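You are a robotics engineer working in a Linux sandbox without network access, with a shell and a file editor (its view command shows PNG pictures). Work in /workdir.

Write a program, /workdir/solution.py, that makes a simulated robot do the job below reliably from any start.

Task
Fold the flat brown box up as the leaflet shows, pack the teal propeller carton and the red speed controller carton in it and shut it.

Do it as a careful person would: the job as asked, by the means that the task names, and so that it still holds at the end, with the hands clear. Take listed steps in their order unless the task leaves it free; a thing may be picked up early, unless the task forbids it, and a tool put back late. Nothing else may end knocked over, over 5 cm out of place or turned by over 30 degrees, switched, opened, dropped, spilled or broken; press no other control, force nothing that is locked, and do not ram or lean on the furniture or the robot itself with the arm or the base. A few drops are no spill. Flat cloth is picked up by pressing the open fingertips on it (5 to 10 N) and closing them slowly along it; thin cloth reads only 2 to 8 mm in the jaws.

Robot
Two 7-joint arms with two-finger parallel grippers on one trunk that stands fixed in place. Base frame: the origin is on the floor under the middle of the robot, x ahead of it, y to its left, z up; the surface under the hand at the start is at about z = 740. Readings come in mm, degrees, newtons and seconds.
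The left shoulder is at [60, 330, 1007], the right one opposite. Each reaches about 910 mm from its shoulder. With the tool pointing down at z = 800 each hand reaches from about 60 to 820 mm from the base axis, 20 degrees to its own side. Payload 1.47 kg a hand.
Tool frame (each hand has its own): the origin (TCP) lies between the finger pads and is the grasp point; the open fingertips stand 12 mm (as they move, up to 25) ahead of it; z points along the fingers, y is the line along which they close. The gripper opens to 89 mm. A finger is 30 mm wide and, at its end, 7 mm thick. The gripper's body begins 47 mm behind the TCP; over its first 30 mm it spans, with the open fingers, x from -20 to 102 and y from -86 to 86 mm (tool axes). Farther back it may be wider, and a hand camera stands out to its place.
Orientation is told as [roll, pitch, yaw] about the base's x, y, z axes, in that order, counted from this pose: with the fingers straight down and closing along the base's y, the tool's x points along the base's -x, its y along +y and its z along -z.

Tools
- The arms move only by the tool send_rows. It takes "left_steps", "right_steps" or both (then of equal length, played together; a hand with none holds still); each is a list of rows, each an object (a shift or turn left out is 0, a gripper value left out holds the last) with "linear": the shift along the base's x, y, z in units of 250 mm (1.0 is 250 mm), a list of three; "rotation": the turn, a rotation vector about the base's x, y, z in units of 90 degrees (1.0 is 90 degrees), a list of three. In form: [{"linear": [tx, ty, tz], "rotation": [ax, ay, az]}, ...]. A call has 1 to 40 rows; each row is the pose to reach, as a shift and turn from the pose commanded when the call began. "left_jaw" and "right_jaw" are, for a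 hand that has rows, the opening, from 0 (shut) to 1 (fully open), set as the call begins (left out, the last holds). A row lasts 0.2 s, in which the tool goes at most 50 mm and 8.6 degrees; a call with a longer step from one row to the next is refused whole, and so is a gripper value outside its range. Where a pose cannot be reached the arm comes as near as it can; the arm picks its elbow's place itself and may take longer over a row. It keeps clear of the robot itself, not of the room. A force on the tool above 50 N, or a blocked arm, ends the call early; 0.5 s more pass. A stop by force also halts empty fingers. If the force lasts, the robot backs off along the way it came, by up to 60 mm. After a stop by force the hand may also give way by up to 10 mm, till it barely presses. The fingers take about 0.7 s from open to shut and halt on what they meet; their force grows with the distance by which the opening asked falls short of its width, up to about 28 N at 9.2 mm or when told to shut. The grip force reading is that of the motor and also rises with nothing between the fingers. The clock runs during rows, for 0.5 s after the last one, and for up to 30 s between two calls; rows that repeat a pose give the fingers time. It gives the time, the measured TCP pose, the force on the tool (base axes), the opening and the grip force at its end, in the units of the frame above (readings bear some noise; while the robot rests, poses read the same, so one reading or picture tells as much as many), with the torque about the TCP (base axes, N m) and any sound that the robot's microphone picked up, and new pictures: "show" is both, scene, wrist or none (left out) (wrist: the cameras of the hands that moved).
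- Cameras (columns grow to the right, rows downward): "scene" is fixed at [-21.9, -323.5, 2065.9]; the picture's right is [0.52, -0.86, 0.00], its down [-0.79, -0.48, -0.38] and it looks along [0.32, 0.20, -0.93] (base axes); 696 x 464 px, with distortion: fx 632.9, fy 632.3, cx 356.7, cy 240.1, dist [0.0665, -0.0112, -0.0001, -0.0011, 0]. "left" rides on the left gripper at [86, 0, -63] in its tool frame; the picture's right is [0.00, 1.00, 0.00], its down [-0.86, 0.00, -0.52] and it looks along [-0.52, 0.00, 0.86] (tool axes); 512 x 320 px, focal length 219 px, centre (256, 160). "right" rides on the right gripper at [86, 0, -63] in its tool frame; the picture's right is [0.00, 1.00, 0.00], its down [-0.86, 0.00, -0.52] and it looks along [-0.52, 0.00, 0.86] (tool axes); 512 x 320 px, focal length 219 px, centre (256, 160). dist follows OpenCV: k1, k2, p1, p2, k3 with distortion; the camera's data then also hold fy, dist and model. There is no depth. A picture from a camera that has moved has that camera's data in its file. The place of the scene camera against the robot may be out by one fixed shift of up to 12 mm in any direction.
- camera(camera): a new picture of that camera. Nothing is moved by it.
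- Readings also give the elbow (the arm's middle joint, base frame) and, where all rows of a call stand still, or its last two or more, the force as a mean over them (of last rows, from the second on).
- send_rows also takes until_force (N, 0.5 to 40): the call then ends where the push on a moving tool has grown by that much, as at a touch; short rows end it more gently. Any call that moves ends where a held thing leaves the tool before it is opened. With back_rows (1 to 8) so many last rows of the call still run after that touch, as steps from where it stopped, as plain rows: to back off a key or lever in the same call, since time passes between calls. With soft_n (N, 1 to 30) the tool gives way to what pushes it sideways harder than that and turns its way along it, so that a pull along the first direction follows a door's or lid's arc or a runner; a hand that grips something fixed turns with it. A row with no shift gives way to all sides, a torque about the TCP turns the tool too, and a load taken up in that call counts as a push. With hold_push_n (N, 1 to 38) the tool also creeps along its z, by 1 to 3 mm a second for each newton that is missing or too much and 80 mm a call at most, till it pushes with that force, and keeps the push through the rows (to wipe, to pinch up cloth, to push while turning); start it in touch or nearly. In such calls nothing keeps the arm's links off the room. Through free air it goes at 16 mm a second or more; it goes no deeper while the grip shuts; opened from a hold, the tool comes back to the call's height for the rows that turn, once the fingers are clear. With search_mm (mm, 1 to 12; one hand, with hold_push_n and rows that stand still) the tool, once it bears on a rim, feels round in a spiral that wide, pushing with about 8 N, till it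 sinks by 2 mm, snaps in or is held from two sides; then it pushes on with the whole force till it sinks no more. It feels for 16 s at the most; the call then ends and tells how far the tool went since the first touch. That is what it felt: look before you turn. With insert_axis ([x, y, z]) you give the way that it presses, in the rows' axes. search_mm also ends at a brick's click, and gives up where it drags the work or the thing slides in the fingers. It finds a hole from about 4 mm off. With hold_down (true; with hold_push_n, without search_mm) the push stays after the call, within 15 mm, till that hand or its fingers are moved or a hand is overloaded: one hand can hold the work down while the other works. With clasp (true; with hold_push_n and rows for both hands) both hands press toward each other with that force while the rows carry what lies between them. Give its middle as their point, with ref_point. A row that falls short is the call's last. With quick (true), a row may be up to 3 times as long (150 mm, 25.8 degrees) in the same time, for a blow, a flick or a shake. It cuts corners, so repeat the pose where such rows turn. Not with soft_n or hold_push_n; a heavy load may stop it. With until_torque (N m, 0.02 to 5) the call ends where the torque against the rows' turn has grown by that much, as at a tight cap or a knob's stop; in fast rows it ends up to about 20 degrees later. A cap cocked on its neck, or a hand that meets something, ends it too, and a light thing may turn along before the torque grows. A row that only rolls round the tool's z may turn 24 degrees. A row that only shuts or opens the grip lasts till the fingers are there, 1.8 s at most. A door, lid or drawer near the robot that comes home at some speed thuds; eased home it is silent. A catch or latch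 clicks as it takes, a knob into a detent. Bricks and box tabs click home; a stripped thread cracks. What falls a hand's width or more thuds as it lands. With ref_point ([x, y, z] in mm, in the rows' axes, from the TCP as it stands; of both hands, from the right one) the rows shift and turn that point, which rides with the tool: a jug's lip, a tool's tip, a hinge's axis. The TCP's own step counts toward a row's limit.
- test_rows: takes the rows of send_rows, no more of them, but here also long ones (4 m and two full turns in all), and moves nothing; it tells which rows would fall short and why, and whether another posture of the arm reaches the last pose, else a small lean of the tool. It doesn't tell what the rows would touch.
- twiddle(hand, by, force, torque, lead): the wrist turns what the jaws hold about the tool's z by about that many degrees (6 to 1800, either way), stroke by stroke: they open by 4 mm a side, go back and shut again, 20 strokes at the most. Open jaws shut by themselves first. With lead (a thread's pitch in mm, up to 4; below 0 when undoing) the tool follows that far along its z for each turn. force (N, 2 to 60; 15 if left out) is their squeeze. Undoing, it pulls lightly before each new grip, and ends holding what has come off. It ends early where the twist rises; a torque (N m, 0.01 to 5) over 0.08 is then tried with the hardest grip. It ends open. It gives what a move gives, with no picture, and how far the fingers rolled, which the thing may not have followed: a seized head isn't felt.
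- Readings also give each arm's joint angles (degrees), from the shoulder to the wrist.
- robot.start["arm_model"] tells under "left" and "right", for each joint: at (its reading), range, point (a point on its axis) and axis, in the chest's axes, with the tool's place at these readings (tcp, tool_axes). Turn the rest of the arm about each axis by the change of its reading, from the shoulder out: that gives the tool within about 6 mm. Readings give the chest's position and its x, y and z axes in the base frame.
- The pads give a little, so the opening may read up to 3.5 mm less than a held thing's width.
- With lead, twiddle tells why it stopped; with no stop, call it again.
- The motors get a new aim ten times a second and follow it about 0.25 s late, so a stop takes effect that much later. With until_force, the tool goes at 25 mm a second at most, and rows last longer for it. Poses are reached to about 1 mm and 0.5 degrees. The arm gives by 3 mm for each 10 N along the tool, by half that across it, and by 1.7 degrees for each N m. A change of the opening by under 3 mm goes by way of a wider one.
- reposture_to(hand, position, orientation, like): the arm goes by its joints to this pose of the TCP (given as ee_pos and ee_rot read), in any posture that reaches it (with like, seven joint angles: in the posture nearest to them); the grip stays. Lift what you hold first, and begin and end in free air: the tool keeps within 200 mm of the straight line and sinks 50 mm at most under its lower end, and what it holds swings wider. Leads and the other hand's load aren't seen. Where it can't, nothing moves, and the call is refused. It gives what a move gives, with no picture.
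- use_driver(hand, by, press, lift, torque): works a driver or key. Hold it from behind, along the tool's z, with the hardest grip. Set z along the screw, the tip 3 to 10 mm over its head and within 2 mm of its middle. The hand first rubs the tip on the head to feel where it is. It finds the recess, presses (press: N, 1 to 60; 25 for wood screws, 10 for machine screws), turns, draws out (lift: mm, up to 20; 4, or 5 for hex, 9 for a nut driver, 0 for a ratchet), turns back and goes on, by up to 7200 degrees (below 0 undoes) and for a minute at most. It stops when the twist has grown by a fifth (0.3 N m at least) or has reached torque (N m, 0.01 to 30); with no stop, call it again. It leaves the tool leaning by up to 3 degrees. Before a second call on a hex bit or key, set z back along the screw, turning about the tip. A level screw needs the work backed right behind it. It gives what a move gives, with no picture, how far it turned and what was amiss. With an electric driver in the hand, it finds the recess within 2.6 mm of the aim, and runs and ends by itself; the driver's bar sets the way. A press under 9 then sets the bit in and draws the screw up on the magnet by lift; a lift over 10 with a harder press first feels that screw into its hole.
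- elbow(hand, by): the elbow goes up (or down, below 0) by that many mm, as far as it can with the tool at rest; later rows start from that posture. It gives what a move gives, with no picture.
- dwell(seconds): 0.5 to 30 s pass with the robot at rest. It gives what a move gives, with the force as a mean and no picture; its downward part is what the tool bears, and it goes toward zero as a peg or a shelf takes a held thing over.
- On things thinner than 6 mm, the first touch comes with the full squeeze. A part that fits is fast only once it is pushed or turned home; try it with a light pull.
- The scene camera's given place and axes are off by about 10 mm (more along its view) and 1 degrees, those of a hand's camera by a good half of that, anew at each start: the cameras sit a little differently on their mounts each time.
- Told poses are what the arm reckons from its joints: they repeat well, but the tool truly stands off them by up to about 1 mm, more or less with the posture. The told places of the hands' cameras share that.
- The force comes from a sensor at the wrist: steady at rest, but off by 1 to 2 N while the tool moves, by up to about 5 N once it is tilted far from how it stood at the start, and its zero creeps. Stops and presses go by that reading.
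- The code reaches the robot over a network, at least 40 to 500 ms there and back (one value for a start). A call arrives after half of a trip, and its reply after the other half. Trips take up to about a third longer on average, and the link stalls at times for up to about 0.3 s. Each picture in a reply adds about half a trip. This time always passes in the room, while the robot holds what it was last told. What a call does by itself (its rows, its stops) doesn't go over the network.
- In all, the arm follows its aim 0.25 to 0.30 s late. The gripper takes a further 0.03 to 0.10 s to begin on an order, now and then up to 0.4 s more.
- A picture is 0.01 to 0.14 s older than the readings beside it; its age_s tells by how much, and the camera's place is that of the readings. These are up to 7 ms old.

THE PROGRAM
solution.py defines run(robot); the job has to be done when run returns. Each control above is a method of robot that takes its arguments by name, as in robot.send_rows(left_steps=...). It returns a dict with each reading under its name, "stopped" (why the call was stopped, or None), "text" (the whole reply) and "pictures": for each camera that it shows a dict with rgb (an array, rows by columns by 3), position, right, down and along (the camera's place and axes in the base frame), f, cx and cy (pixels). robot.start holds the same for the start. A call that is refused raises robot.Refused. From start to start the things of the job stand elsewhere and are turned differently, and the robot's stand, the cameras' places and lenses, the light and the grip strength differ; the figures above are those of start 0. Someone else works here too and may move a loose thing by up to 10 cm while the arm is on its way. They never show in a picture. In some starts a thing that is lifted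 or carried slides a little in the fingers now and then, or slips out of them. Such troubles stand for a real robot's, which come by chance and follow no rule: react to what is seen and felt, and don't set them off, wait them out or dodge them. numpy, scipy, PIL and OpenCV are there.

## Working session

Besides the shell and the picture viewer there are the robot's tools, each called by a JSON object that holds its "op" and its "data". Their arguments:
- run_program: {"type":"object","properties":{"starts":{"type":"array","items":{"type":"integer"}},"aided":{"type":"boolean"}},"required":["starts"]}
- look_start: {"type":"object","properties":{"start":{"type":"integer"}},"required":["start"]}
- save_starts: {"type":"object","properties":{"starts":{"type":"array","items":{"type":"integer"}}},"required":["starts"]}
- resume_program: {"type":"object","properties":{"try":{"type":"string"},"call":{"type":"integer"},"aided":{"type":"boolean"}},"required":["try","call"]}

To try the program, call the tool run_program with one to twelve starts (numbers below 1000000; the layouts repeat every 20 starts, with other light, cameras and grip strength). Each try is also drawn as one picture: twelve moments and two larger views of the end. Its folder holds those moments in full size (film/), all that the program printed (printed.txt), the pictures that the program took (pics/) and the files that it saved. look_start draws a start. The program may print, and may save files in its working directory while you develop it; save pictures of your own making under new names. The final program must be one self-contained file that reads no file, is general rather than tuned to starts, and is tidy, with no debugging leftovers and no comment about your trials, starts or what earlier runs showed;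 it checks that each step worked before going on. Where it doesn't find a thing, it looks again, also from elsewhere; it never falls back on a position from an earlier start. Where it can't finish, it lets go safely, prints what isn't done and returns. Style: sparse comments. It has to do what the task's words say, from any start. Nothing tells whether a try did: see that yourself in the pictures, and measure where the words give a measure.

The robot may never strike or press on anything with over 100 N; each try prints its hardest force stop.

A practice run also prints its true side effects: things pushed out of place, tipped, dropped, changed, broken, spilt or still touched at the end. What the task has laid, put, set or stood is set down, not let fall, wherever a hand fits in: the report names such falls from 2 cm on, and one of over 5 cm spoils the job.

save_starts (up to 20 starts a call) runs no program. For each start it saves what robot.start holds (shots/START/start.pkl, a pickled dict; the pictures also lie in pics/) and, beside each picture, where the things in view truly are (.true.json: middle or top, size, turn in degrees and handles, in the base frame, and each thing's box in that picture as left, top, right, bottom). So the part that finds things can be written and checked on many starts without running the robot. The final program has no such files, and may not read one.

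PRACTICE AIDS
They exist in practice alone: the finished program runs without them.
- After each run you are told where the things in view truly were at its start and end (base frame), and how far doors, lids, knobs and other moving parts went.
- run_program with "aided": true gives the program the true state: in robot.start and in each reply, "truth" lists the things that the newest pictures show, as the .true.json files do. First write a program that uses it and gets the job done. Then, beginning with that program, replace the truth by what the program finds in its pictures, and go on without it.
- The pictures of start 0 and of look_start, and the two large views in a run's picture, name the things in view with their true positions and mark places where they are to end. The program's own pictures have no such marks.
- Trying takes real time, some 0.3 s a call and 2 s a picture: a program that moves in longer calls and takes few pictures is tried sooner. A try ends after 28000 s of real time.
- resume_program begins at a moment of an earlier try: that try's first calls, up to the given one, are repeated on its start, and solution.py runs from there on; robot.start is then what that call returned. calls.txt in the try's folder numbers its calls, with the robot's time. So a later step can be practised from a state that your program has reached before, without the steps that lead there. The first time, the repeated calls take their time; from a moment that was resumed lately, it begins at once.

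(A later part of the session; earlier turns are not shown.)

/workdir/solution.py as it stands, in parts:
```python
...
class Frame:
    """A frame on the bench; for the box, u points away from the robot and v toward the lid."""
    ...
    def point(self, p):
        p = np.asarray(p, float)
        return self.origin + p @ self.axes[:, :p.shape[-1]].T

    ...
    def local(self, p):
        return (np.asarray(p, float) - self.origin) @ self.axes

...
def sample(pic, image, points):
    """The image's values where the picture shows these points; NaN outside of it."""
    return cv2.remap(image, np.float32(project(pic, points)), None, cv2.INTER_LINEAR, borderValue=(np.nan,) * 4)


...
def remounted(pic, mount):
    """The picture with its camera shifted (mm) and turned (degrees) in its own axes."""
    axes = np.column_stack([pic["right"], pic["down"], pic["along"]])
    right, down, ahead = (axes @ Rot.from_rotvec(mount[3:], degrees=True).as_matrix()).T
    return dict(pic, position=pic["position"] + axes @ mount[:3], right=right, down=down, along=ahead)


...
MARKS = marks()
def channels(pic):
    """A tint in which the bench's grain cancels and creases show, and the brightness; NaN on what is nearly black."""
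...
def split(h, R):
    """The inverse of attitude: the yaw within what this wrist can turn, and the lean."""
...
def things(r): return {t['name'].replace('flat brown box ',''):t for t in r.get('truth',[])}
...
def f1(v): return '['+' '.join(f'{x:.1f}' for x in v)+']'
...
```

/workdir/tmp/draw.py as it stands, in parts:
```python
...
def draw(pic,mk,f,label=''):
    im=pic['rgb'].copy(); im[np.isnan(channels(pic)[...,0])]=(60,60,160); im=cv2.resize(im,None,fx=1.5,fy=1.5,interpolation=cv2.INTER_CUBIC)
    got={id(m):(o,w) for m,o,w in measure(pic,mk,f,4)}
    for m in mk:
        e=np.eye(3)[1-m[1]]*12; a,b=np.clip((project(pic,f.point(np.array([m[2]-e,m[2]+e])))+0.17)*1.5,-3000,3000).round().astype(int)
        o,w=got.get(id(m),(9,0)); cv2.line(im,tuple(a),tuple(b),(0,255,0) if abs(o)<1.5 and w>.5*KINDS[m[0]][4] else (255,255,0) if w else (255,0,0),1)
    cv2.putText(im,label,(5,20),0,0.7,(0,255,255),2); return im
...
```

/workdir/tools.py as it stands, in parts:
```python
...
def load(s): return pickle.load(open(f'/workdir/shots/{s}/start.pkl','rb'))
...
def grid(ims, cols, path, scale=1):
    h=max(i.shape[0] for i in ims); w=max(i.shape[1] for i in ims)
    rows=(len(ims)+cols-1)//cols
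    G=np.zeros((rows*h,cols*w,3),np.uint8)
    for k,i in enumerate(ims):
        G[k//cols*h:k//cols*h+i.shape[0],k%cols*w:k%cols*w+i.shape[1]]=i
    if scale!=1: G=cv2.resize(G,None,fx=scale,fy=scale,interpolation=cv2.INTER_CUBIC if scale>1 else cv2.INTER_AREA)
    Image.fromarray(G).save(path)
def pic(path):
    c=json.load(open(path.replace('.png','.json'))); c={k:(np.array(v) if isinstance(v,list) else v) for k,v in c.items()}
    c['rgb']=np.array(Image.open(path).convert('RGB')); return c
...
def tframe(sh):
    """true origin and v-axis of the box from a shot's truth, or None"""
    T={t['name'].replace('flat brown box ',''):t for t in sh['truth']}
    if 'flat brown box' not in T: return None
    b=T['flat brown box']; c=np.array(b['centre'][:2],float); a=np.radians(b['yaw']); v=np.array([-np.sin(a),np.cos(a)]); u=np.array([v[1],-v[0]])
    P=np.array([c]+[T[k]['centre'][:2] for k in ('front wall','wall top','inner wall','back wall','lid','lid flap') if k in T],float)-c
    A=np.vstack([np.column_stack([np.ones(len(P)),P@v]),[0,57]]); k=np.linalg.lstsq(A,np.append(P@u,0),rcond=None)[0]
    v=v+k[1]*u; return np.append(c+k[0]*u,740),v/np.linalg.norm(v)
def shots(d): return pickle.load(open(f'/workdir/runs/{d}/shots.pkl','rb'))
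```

```bash
cd /workdir; cat tmp/draw.py; cat > tmp/show.py <<'EOF'
import sys; sys.path.insert(0,'/workdir'); sys.path.insert(0,'/workdir/tmp')
import tools; from tools import shots,grid
from solution import *
from draw import draw
S=shots(sys.argv[1]); ims=[]
for a in sys.argv[2:]:
    raw=a.endswith('r'); i=int(a.rstrip('r')); sh=S[i]; pic=remounted(sh['pic'],sh['mount']); t=tframe(sh)
    if t is None and sh['guess']: t=Frame(*sh['guess'])
    ims.append(cv2.resize(pic['rgb'],None,fx=2,fy=2,interpolation=cv2.INTER_CUBIC) if raw or t is None else draw(pic,MARKS[sh['stage']],t))
ims=[cv2.resize(i,(768,480),interpolation=cv2.INTER_AREA) for i in ims]
grid(ims,2,'tmp/a.png')
EOF
python3 tmp/show.py 049_start22 49 50 51 51r; grep -E "roll|wedge|pry|preload|arc" runs/049_start22/log.txt | cut -c1-170 | sed -n 1,40p
```

```text
import sys,time; sys.path.insert(0,'/workdir')
import tools; from tools import shots,tframe,grid
from solution import *
def draw(pic,mk,f,label=''):
    im=pic['rgb'].copy(); im[np.isnan(channels(pic)[...,0])]=(60,60,160); im=cv2.resize(im,None,fx=1.5,fy=1.5,interpolation=cv2.INTER_CUBIC)
    got={id(m):(o,w) for m,o,w in measure(pic,mk,f,4)}
    for m in mk:
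        e=np.eye(3)[1-m[1]]*12; a,b=np.clip((project(pic,f.point(np.array([m[2]-e,m[2]+e])))+0.17)*1.5,-3000,3000).round().astype(int)
        o,w=got.get(id(m),(9,0)); cv2.line(im,tuple(a),tuple(b),(0,255,0) if abs(o)<1.5 and w>.5*KINDS[m[0]][4] else (255,255,0) if w else (255,0,0),1)
    cv2.putText(im,label,(5,20),0,0.7,(0,255,255),2); return im
if __name__=='__main__':
    M=pickle.load(open('tmp/mounts.pkl','rb')); ims=[]
    for d,i in (('046_start4',22),('046_start4',37),('047_start29',23),('047_start23',38)):
        sh=shots(d)[i]; t=Frame(*tframe(sh)); pic=remounted(sh['pic'],M[d,sh['hand']]); mk=MARKS[sh['stage']]
        ims.append(draw(pic,mk,t,f"{d} {i} {sh['stage']}"))
    grid(ims,2,'tmp/a.png')
127s preload l -11.3 13.0 2  [113.5 -10.1 5.7] F [13.3 -0.5 -0.4] sL=4 box [0.7 0.8] 0 
129s arc l 6 12.5  [112.2 -10.3 11.7] F [12.9 -0.1 -0.5] sL=11 box [0.7 0.8] 0 
131s arc l 15 11.6  [109.7 -10.5 19.2] F [12.2 -0.5 0.1] sL=20 box [-0.3 0.8] 0 
133s arc l 30 10.8  [104.0 -10.6 30.0] F [11.1 -0.7 2.6] sL=35 box [-0.3 0.8] 0 
135s arc l 52 10.0  [90.9 -10.4 43.1] F [8.8 -1.0 5.8] sL=57 box [-0.3 0.8] 0 
  ! 158s pry ["left hand out of reach, approached as far as the arm can: row 9 (row 9: the arm would meet the robot's body; short by 31.0 mm and 0.0 degrees)"] 
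166s preload l -19.9 14.5 4  [-104.3 -9.8 2.1] F [-14.3 -3.3 2.9]  box [10.2 2.2] -1 
168s arc l 6 13.0  [-103.4 -9.8 6.3] F [-12.9 -3.0 -0.1] sR=5 box [10.2 2.2] -1 
170s arc l 15 13.3  [-101.3 -9.8 13.8] F [-13.7 -2.5 -0.3] sR=14 box [11.2 2.2] -1 
172s arc l 30 12.3  [-96.2 -9.7 25.5] F [-12.4 -1.9 2.8] sR=29 box [12.2 2.2] -1 
174s arc l 52 15.8  [-83.4 -9.5 40.3] F [-12.6 -0.4 10.0] sR=52 box [12.2 2.2] -1 
318s preload l -9.0 13.4 1  [0.2 -155.3 2.7] F [0.3 -13.0 1.4]  box [2.3 2.3] 1 
319s arc l 6 11.0  [-0.3 -153.5 8.5] F [0.9 -10.6 0.5] top=2 in=2 box [2.3 4.3] 1 
321s arc l 15 11.9  [0.2 -150.8 15.2] F [0.3 -11.5 1.8] top=6 in=6 box [2.3 5.3] 1 
323s arc l 30 13.6  [0.5 -145.6 26.2] F [-0.7 -13.3 3.7] top=14 in=14 box [2.4 6.3] 0 
326s arc l 65 13.9  [0.7 -125.7 45.3] F [-3.1 -9.5 10.9] in=49 box [2.4 6.3] 0 
355s roll l -39 66  [-0.1 -38.9 66.6] F [-0.2 -3.1 3.2] efL=98 efR=106 fw=91 top=24 in=50 box [2.3 3.3] 0 
356s roll l -43 57  [0.5 -41.4 59.1] F [0.6 0.9 4.2] efL=94 efR=94 fw=88 in=65 box [2.3 3.3] 0 
357s roll l -46 49  [0.7 -44.4 51.1] F [-0.4 0.5 4.8] fw=85 in=84 box [2.3 3.3] 0 
358s roll l -45 42  [0.9 -43.6 44.4] F [0.9 0.3 4.9] efL=92 fw=88 in=96 box [2.3 3.3] 0 
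360s roll l -43 34  [0.5 -41.6 35.8] F [0.3 0.6 4.1] efL=90 efR=92 in=108 box [2.3 3.3] 0 
361s roll l -46 24  [1.9 -42.2 29.0] F [-0.9 4.5 11.3] sL=85 efR=90 top=28 in=116 box [2.3 3.3] 0 
362s roll l -54 18  [2.1 -46.3 25.3] F [-4.8 14.3 17.8] top=39 in=118 box [2.3 2.3] 0 
363s wedge l -57.3 15  [2.7 -51.7 18.5] F [1.8 8.5 5.9] sL=87 fw=90 top=51 in=123 box [2.3 2.3] 0 
365s wedge l -62.7 15  [1.8 -56.1 17.4] F [1.3 11.5 3.8] sR=88 top=57 box [2.3 -0.7] 1 
366s wedge l -64.7 12  [1.8 -56.8 16.2] F [-1.1 14.8 8.9] top=59 in=121 box [2.3 -0.7] 1 
367s wedge l -65.1 9  [2.4 -57.2 13.4] F [-0.3 15.1 9.3]  box [2.3 -0.7] 1 
368s wedge l -65.4 6  [2.3 -57.3 12.1] F [-4.9 15.2 16.7] top=62 in=118 box [2.2 -1.7] 1 
369s wedge l -67.7 3  [2.9 -57.8 10.5] F [-10.4 19.3 26.7] top=73 in=107 box [2.2 -1.7] 0 
  ! 370s roll [] stopped in row 2 (left hand): the force on the tool passed its limit at 50 N (the readings
370s wedge l -68.8 0 stopped [5.2 -59.1 8.3] F [-1.2 1.1 3.7] top=81 in=98 box [3.2 -3.7] 0 
374s rolled l ['click', 'click']  [-0.4 -40.0 120.5] F [0.2 -0.2 0.1]  box [3.2 -7.7] 1 
404s preload r -7.5 13.3 1  [0.3 289.2 2.4] F [-0.2 13.0 5.1]  box [-0.9 0.8] 0 
405s arc r 6 12.3  [-0.2 288.9 5.5] F [0.8 12.1 0.4]  box [-0.9 0.8] 0 
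407s arc r 15 13.6  [-0.7 288.0 10.7] F [-0.4 13.7 0.4] flap=3 box [-0.9 -0.2] 0 
409s arc r 30 14.6  [-0.9 285.0 19.5] F [-0.2 15.9 1.3] lid=2 flap=13 box [-0.9 -1.2] 0 
411s arc r 55 12.9  [-1.0 270.9 34.7] F [-3.5 10.4 8.5] lid=-0 flap=53 box [-0.9 -1.2] 0 
469s preload r -10.5 12.3 1  [101.0 198.2 5.2] F [11.6 -2.6 -0.2] wL=4 box [-0.9 3.4] 0 11
470s arc r 6 11.8  [99.8 198.4 9.4] F [11.3 -2.6 -1.0] wL=10 box [-0.9 4.4] 0 11
472s arc r 15 11.8  [97.8 199.1 15.6] F [11.6 -1.4 -0.3] wL=19 box [-0.9 4.4] 0 11
```

View /workdir/tmp/a.png

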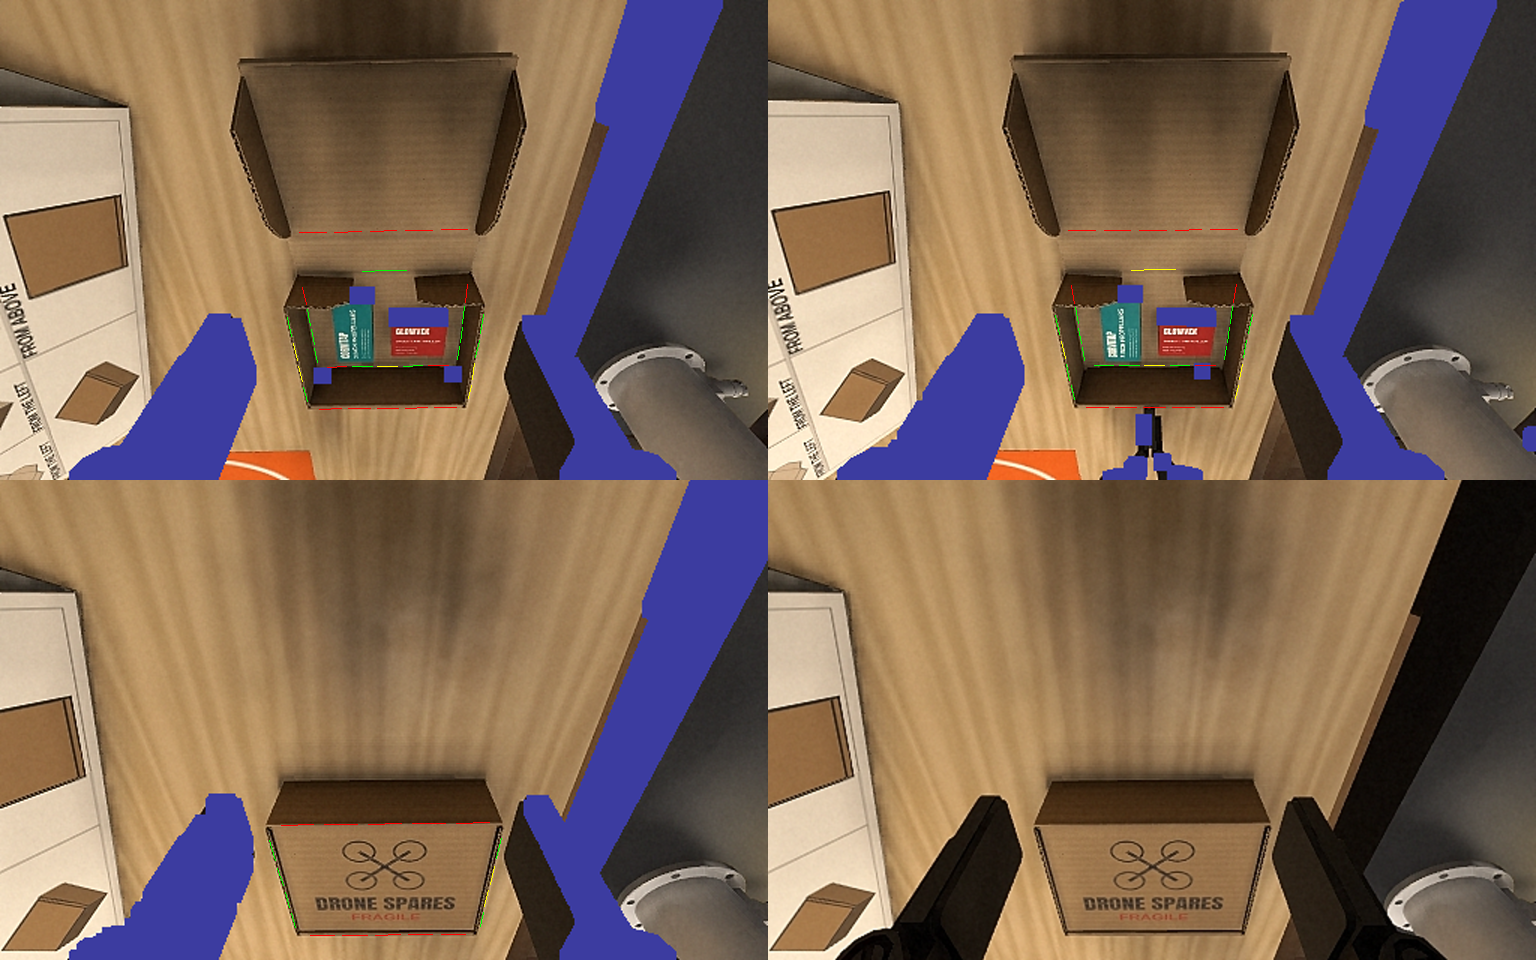

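```bash
cd /workdir; cat > tmp/prof.py <<'EOF'
import sys; sys.path.insert(0,'/workdir')
import tools; from tools import shots,grid
from solution import *
S=shots(sys.argv[1])
for a in sys.argv[2].split(','):
    sh=S[int(a)]; pic=remounted(sh['pic'],sh['mount']); t=tframe(sh); im=channels(pic); T=things(sh)
    print(a,sh['hand'],sh['stage'],'cam',f1(t.local(pic['position'])),{k:round(T[k]['now']) for k in ('back wall','lid','front wall') if k in T})
    for spec in sys.argv[3:]:
        v,z,ch=map(float,spec.split(':')); offs=np.arange(-10,11,2.)
        p=sample(pic,im[...,int(ch)].copy(),t.point(np.stack(np.broadcast_arrays(np.r_[-60:-20:2.,20:60:2.][None],v+offs[:,None],z),-1)))
        p=np.nanmean(p,1); print('   ',spec,' '.join(f'{x:5.0f}' for x in (p-p[0])*(100 if ch else 1000)))
EOF
python3 tmp/prof.py 049_start22 33,38,44,49,50 -68:3:1 -77:51:1 77:3:0 126:9.5:0 2>/dev/null;  python3 tmp/prof.py 049_start22 51,53 -77:51:1 77:51:1 77:0:1
```

```text
33 right open cam [-6.9 264.1 268.1] {'back wall': 11, 'lid': 0, 'front wall': 90}
    -68:3:1   nan   nan   nan   nan   nan   nan   nan   nan   nan   nan   nan
    -77:51:1     0    -1    -0     2   -15   -33   -36   -55   -91  -108  -102
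    77:3:0     0   -18  -245  -243  -232  -219  -193  -162  -144  -128  -118
    126:9.5:0     0    -5   -18   -30   -30   -21    -9    -3    -1    -2    -3
38 right open cam [5.4 -0.6 280.9] {'back wall': 14, 'lid': 0, 'front wall': 90}
    -68:3:1     0    -7   -16   -20   -34    15    30    31    37    45    49
    -77:51:1     0    -1    -2    -2    -7   -25   -19   -24   -40  -115  -109
    77:3:0     0    42    53    13   -10    32    71   104    78    32    37
    126:9.5:0     0     6     2   -12   -25   -27   -14    -5     3    10    16
44 right open cam [2.4 3.3 281.1] {'back wall': 14, 'lid': -1, 'front wall': 90}
    -68:3:1     0    -8   -15   -24   -39    12    44    43    45    53    59
    -77:51:1     0    -1    -2    -2    -4   -25   -19   -23   -34  -122  -113
    77:3:0     0    -5    56   -22   -17    25    67    84    95    66    77
    126:9.5:0     0     8     5    -8   -22   -30   -20    -5     4    10    15
49 right open cam [-4.9 271.3 267.7] {'back wall': 14, 'lid': -1, 'front wall': 90}
    -68:3:1     0    -2   -12   -26   -36    41    93    98    93    95    91
    -77:51:1     0     0     0     1    -4   -15   -18   -32   -80  -120  -116
    77:3:0     0   -59  -249  -259  -245  -225  -203  -174  -148  -135  -128
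    126:9.5:0     0   -13   -20   -17    -7     3     6     7     7     9     6
50 right open cam [-1.7 270.8 267.9] {'lid': -1, 'front wall': 90}
    -68:3:1     0    -9   -16   -24   -33    47    92    87    82    86    87
    -77:51:1     0    -0    -0    -1    -4    -6    -8   -40   -97  -103   -99
    77:3:0     0   -37  -236  -233  -225  -207  -187  -157  -136  -126  -113
    126:9.5:0     0   -15   -21   -16    -6     2     4     4     4     2    -0
51 right shut cam [-3.9 267.5 217.7] {'back wall': 87, 'lid': 92, 'front wall': 90}
    -77:51:1     0    -0     0     3    -9   -26   -30   -70  -161  -173   -34
    77:51:1     0    -1    -3    -4    -6    -9   -49  -100   -91   -85   -80
    77:0:1     0   -13   -13   -19   -49    27    50    55    63    74    84
53 right shut cam [-39.6 266.7 218.0] {'back wall': 87, 'lid': 92, 'front wall': 90}
    -77:51:1     0    -0     1     0    -9   -20   -38   -86  -220  -150   -22
    77:51:1     0    -1    -2    -4    -6    -9   -50  -100   -89   -83   -80
    77:0:1     0   -13   -11   -20   -44    31    50    55    62    73    82
```

```bash
cd /workdir; cat tmp/trk.py; cat > tmp/prof2.py <<'EOF'
import sys; sys.path.insert(0,'/workdir')
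import tools; from tools import shots,grid
from solution import *
M=pickle.load(open('tmp/mounts.pkl','rb')); ims=[]
for d in ['046_start4','047_start23','048_start27','048_start35']:
  for i,sh in enumerate(shots(d)):
    if sh['stage']!='shut': continue
    pic=remounted(sh['pic'],M[d,sh['hand']]); t=tframe(sh); im=channels(pic)
    print(d,i,sh['hand'],'cam',f1(t.local(pic['position'])))
    if d in('046_start4','048_start27'): ims.append(pic['rgb'])
    offs=np.arange(-10,11,2.)
    for ax,at,z in ((1,-74,51),(1,80,51),(0,85,51),(0,-85,51)):
        g=np.stack(np.broadcast_arrays(np.r_[-50:50:2.][None],at+offs[:,None],z),-1)
        p=np.nanmean(sample(pic,im[...,1].copy(),t.point(g if ax else g[...,[1,0,2]])),1); print('   ',ax,at,' '.join(f'{x:5.0f}' for x in (p-p[0])*100))
grid(ims,2,'tmp/a.png',1.3)
EOF
python3 tmp/prof2.py 2>/dev/null
```

```text
import sys,time; sys.path.insert(0,'/workdir')
import tools; from tools import shots,tframe
from solution import *
from collections import defaultdict
from multiprocessing import Pool
cv2.setNumThreads(1)
M=pickle.load(open('tmp/mounts.pkl','rb'))
def job(d):
    rng=np.random.default_rng(1); out=[]
    S=shots(d); k=max(i for i,s in enumerate(S) if s['stage']=='flat' and s['hand']=='right')
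    for i,sh in enumerate(S):
        t=tframe(sh)
        if i<k+4 or t is None: continue
        t=Frame(*t); tcp=t.local(sh['pose'][0])
        if np.linalg.norm(tcp[:2])>200 or sh['stage']=='shut': continue
        pic=remounted(sh['pic'],M[d,sh['hand']]); mk=MARKS[sh['stage']]
        g=Frame(t.origin+(*rng.uniform(-60,60,2),0),turn(Z,rng.uniform(-10,10))@t.axes[:,1]); t0=time.time()
        sc,f=search(pic,mk,g,120,np.arange(-30,30.1,1.5)); f,sup=refine(pic,mk,f); dt=time.time()-t0
        # best false optimum
        al=max(search(pic,mk,Frame(t.point(o),t.axes[:,1]),40,np.arange(-6,6.1,1.5))[0] for o in ((0,52),(0,-52),(52,0),(-52,0),(0,135),(0,-135),(135,0),(-135,0)))
        e=t.local(f.point(tcp[:2]))-np.append(tcp[:2],0)
        out.append((sh['stage'],'L' if tcp[1]>100 else 'F' if tcp[1]<-100 else 'M',d,i,e[0],e[1],f.skew()-t.skew(),sc,al,*sup,dt))
    return out
R=sum(Pool(2).map(job,sorted({k[0] for k in M})),[])
G=defaultdict(list)
for r in R:
    G[r[:2]].append(r[4:])
    if max(abs(r[4]),abs(r[5]))>3 or abs(r[6])>1.8: print('BAD',*r[:4],np.round(r[4:],1))
for k,a in G.items():
    a=np.array(a); ok=np.abs(a[:,:2]).max(1)<8; a=a[ok]
    print(k,len(a),'mean',a[:,:3].mean(0).round(1),'sd',a[:,:3].std(0).round(1),'score %.1f..%.1f false max %.1f ratio min %.2f'%(a[:,3].min(),a[:,3].max(),a[:,4].max(),(a[:,3]/a[:,4]).min()),'sup min',a[:,5:7].min(0).round(1),'%.1fs'%a[:,7].mean())
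046_start4 39 left cam [4.0 274.7 225.1]
    1 -74   nan   nan   nan   nan   nan   nan   nan   nan   nan   nan   nan
    1 80     0     0    -1    -1    -3   -22   -43   -35   -27   -24   -26
    0 85     0     1    -1    -4    -5  -109   -27   -40    18    13    10
    0 -85     0    -0     2    -1   -72  -129   -42   -16   -13    -8    -9
046_start4 40 right cam [4.6 -225.8 237.7]
    1 -74     0     0    -3     7    52    72    75    75    60    -2   -27
    1 80   nan   nan   nan   nan   nan   nan   nan   nan   nan   nan   nan
    0 85     0     1    -1    -4   -11   -44   -38   -17     8    12    14
    0 -85     0    -3    -6   -13   -43   -64   -54   -28   -24   -21   -19
047_start23 47 right cam [-0.1 266.2 212.8]
    1 -74     0     0    -1   -10   -25   -55  -147  -189   -60   -29   -29
    1 80     0    -1    -3    -4   -10   -96  -101   -94   -87   -86   -89
    0 85     0     0     0    -3    -7   -32  -123   -62     3    21    22
    0 -85     0    -3    -4   -10   -16   -31  -105    -5    23    27    31
047_start23 48 left cam [5.4 -209.7 211.3]
    1 -74     0     2    -1    -4    28    32    35    31    27  -119  -113
    1 80     0     2     3     0    -1    -5    -8    -7    -8    -8    -9
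    0 85     0     0    -2    -6    -6  -153   -34   -25     8     6     4
    0 -85     0     1     2     9    36   -74    84    87    92    95    94
048_start27 45 right cam [-4.8 279.1 218.5]
    1 -74     0     1     1    -9   -22   -37   -96  -118   -63   -21   -19
    1 80     0    -2    -4    -7    -9   -44   -88   -83   -78   -74   -77
    0 85     0     1    -2    -6   -14  -102   -48     5    22    20    20
    0 -85     0     6     9    -1   -58  -117   -28   -15   -12    -9    -9
```

View /workdir/tmp/a.png

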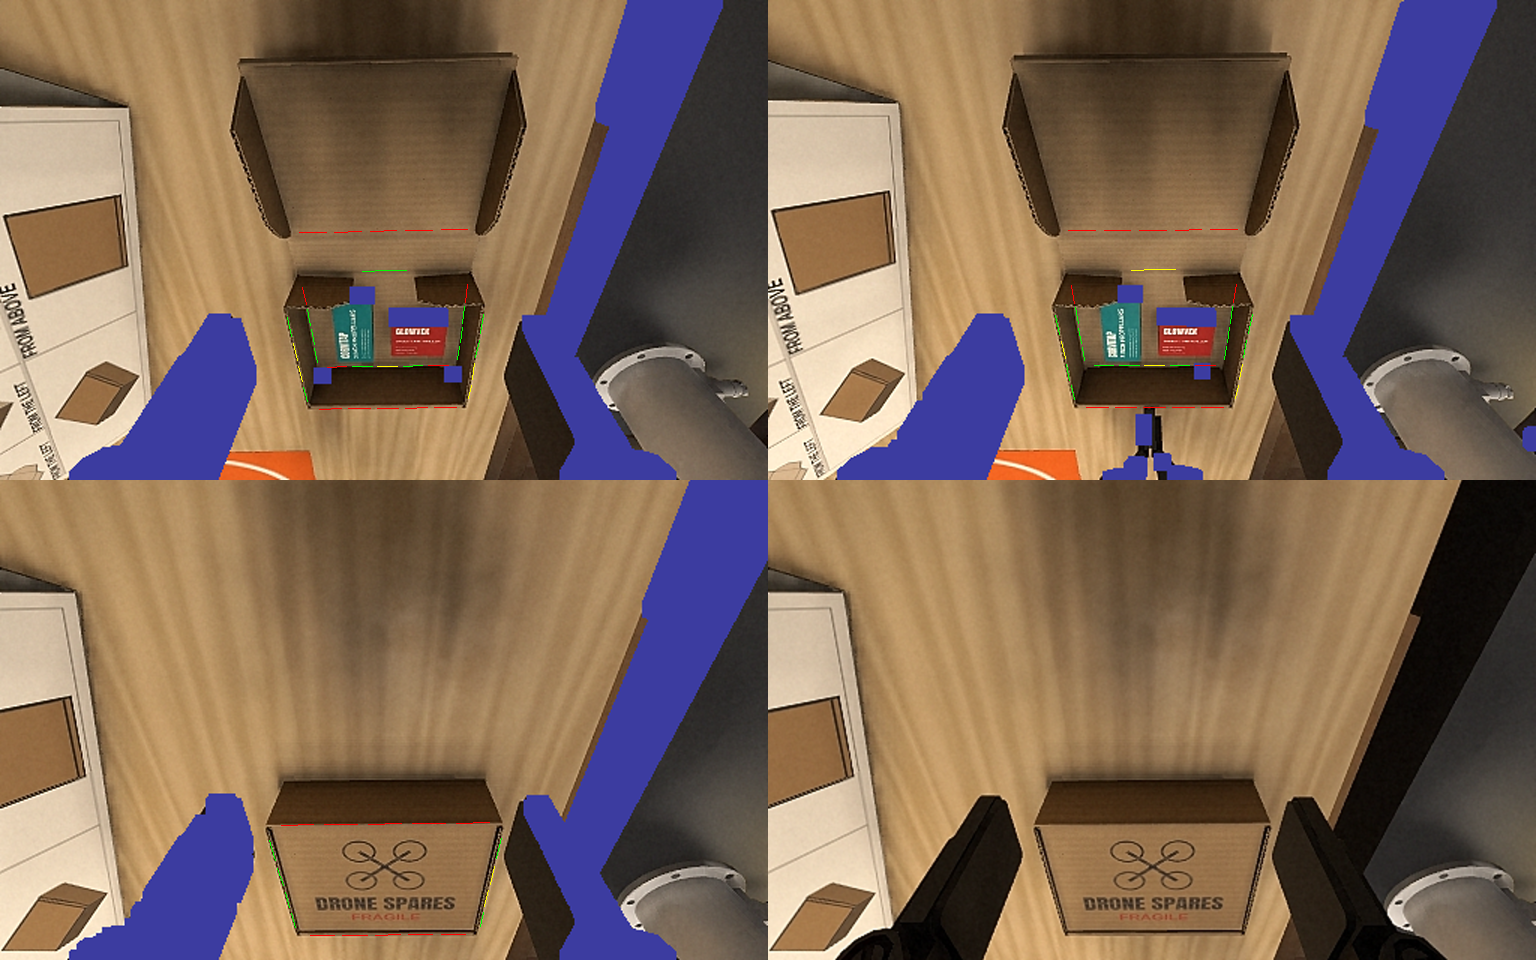

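```bash
cd /workdir; for d in 046_start0 046_start4 046_start5 047_start23 047_start29 048_start27 048_start35; do echo $d $(grep -c wedge runs/$d/log.txt); grep -E "wedge" runs/$d/log.txt | tail -3 | cut -c1-130; done; grep -E "left_elbow|elbow" runs/049_start21/calls.txt | tail -5; tail -12 runs/049_start21/calls.txt
```

```text
046_start0 10
373s wedge l -72.9 0  [3.1 -64.2 11.1] F [-8.9 16.3 25.6] top=74 in=106 box [1.0 -8.0] 0 
374s wedge l -76.6 0  [3.5 -64.8 10.7] F [-8.3 22.6 24.2] top=76 in=104 box [1.0 -9.0] 0 
376s wedge l -74.6 -3  [3.9 -65.2 10.2] F [-10.8 17.0 30.8] top=81 in=100 box [1.0 -9.0] 0 
046_start4 13
372s wedge r -77.6 -6  [-0.9 -59.9 11.5] F [-3.8 18.6 26.5] top=72 in=108 box [0.1 -5.0] 0 
373s wedge r -80.0 -9  [-0.7 -60.3 10.7] F [-4.2 22.0 28.6] sL=89 top=80 in=100 box [0.1 -5.0] 0 
375s wedge r -79.9 -12  [-0.5 -60.4 10.4] F [-8.7 17.8 37.2] top=82 in=98 box [0.1 -5.0] 0 
046_start5 12
326s wedge l -83.4 -3  [1.1 -64.5 12.0] F [-6.1 19.1 25.5] top=69 in=111 box [1.2 -10.0] 0 
327s wedge l -84.8 -6  [1.5 -65.1 10.9] F [-9.0 20.2 30.4] sL=89 sR=89 top=78 in=102 box [1.2 -10.0] 0 
328s wedge l -86.5 -9  [1.6 -65.3 10.5] F [-9.8 22.4 34.2] top=81 in=100 box [1.2 -10.0] 0 
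047_start23 9
411s wedge l -71.5 3  [2.2 -58.7 12.0] F [-7.1 16.0 22.4] sL=88 top=66 in=114 box [0.0 -3.0] 0 
413s wedge l -74.8 0  [2.7 -58.7 11.7] F [-9.6 21.1 27.6] top=72 in=108 box [0.0 -4.0] 0 
414s wedge l -74.9 -3  [2.7 -59.3 10.5] F [-13.1 21.2 34.9] top=81 in=99 box [0.0 -4.0] 0 
047_start29 10
340s wedge l -71.5 0  [2.7 -57.9 12.0] F [-7.2 16.6 20.9] top=66 in=114 box [0.0 -2.0] 0 
341s wedge l -73.8 -3  [3.1 -58.0 11.2] F [-10.5 19.8 26.0] top=73 in=107 box [0.0 -3.0] 0 
342s wedge l -74.5 -6  [3.3 -58.4 10.4] F [-12.0 20.9 29.7] top=80 in=100 box [0.0 -3.0] 0 
048_start27 10
404s wedge l -71.7 0  [2.8 -58.8 12.5] F [-7.2 18.3 23.4] top=66 in=114 box [1.0 -3.0] 0 
406s wedge l -73.1 -3  [3.0 -59.1 11.5] F [-8.8 19.3 27.5] top=73 in=107 box [1.0 -3.0] 0 
407s wedge l -74.7 -6  [3.2 -59.3 10.6] F [-12.2 21.0 33.2] top=82 in=99 box [1.0 -4.0] 0 
048_start35 13
346s wedge r -80.4 -6  [0.7 -60.9 12.2] F [-5.1 18.9 23.1] top=69 in=111 box [-0.2 -6.0] 0 
347s wedge r -81.1 -9  [1.1 -60.9 11.6] F [-7.1 17.5 27.1] sR=88 top=74 in=106 box [-0.2 -6.0] 0 
348s wedge r -84.3 -12  [1.1 -60.9 11.0] F [-7.2 22.1 29.1] top=81 in=99 box [-0.2 -6.0] 0 
1 1.3 s elbow
94 171.5 s elbow
97 175.9 s elbow
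87 160.3 s send_rows
88 160.6 s camera
89 162.8 s send_rows
90 165.0 s send_rows
91 165.2 s camera
92 168.3 s send_rows
93 170.4 s send_rows
94 171.5 s elbow
95 173.6 s send_rows
96 173.9 s camera
97 175.9 s elbow
98 178.7 s send_rows
```

```bash
cd /workdir; ls runs/049_start21/film | head -20; python3 - <<'EOF'
from tools import *
import glob
fs=sorted(glob.glob('/workdir/runs/049_start21/film/*'))
im=np.array(Image.open(fs[-1]).convert('RGB')); print(im.shape)
grid([im,load(1)['pictures']['scene']['rgb']],2,'tmp/a.png')
for s in range(20):
    d=load(s); print(s,np.round(d['right_elbow']),np.round(d['right_ee_pos']),end=' | ' if s%2==0 else '\n')
print(load(1)['arm_model']['right'])
EOF
```

```text
00_0s.png
01_15s.png
02_31s.png
03_42s.png
04_60s.png
05_73s.png
06_90s.png
07_102s.png
08_123s.png
09_139s.png
10_168s.png
11_179s.png
(400, 640, 3)
0 [  64. -483. 1262.] [ 404. -227. 1045.] | 1 [  19. -416. 1289.] [ 402. -229. 1066.]
2 [  87. -315. 1303.] [ 452. -102. 1000.] | 3 [   8. -370. 1297.] [ 366. -140. 1081.]
4 [ 189. -457. 1243.] [ 573. -271. 1007.] | 5 [ 105. -308. 1300.] [ 489. -123. 1028.]
6 [  73. -351. 1304.] [ 442. -138. 1032.] | 7 [  66. -477. 1266.] [ 406. -222. 1058.]
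8 [  71. -472. 1268.] [ 410. -214. 1047.] | 9 [ 164. -440. 1263.] [ 546. -251.  997.]
10 [ 124. -290. 1295.] [461. -36. 994.] | 11 [  95. -388. 1297.] [ 441. -141. 1014.]
12 [  76. -332. 1304.] [ 446. -126. 1004.] | 13 [  48. -426. 1289.] [ 414. -207. 1028.]
14 [  82. -316. 1304.] [ 450. -106. 1012.] | 15 [  25. -470. 1267.] [ 390. -249. 1051.]
16 [  91. -309. 1302.] [ 455.  -86. 1033.] | 17 [  78. -326. 1304.] [ 446. -121.  995.]
18 [  91. -425. 1287.] [ 431. -168. 1065.] | 19 [  73. -352. 1304.] [ 442. -136. 1056.]
{'at': [50.12, -27.35, -26.42, 123.56, -11.89, 81.45, -151.85], 'range': [[-175.0, 175.0], [-116.0, 118.0], [-175.0, 175.0], [-3.0, 181.0], [-175.0, 175.0], [-95.0, 178.0], [-175.0, 175.0]], 'point': [[60.0, -330.0, 0.0], [60.0, -330.0, 0.0], [-26.3, -433.3, 260.3], [18.4, -416.2, 281.9], [334.7, -265.5, 306.0], [334.7, -265.5, 306.0], [401.7, -229.6, 209.1]], 'axis': [[0.0, 0.0, 1.0], [-0.7674, 0.6411, 0.0], [-0.2945, -0.3525, 0.8883], [-0.4339, 0.8775, 0.2044], [0.8723, 0.4659, -0.1483], [-0.471, 0.8821, 0.0006], [0.0001, 0.0007, -1.0]], 'slides': [False, False, False, False, False, False, False], 'tcp': [401.7, -229.5, 59.3], 'tool_axes': [[-1.0, 0.0008, -0.0001], [0.0008, 1.0, 0.0007], [0.0001, 0.0007, -1.0]]}
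```

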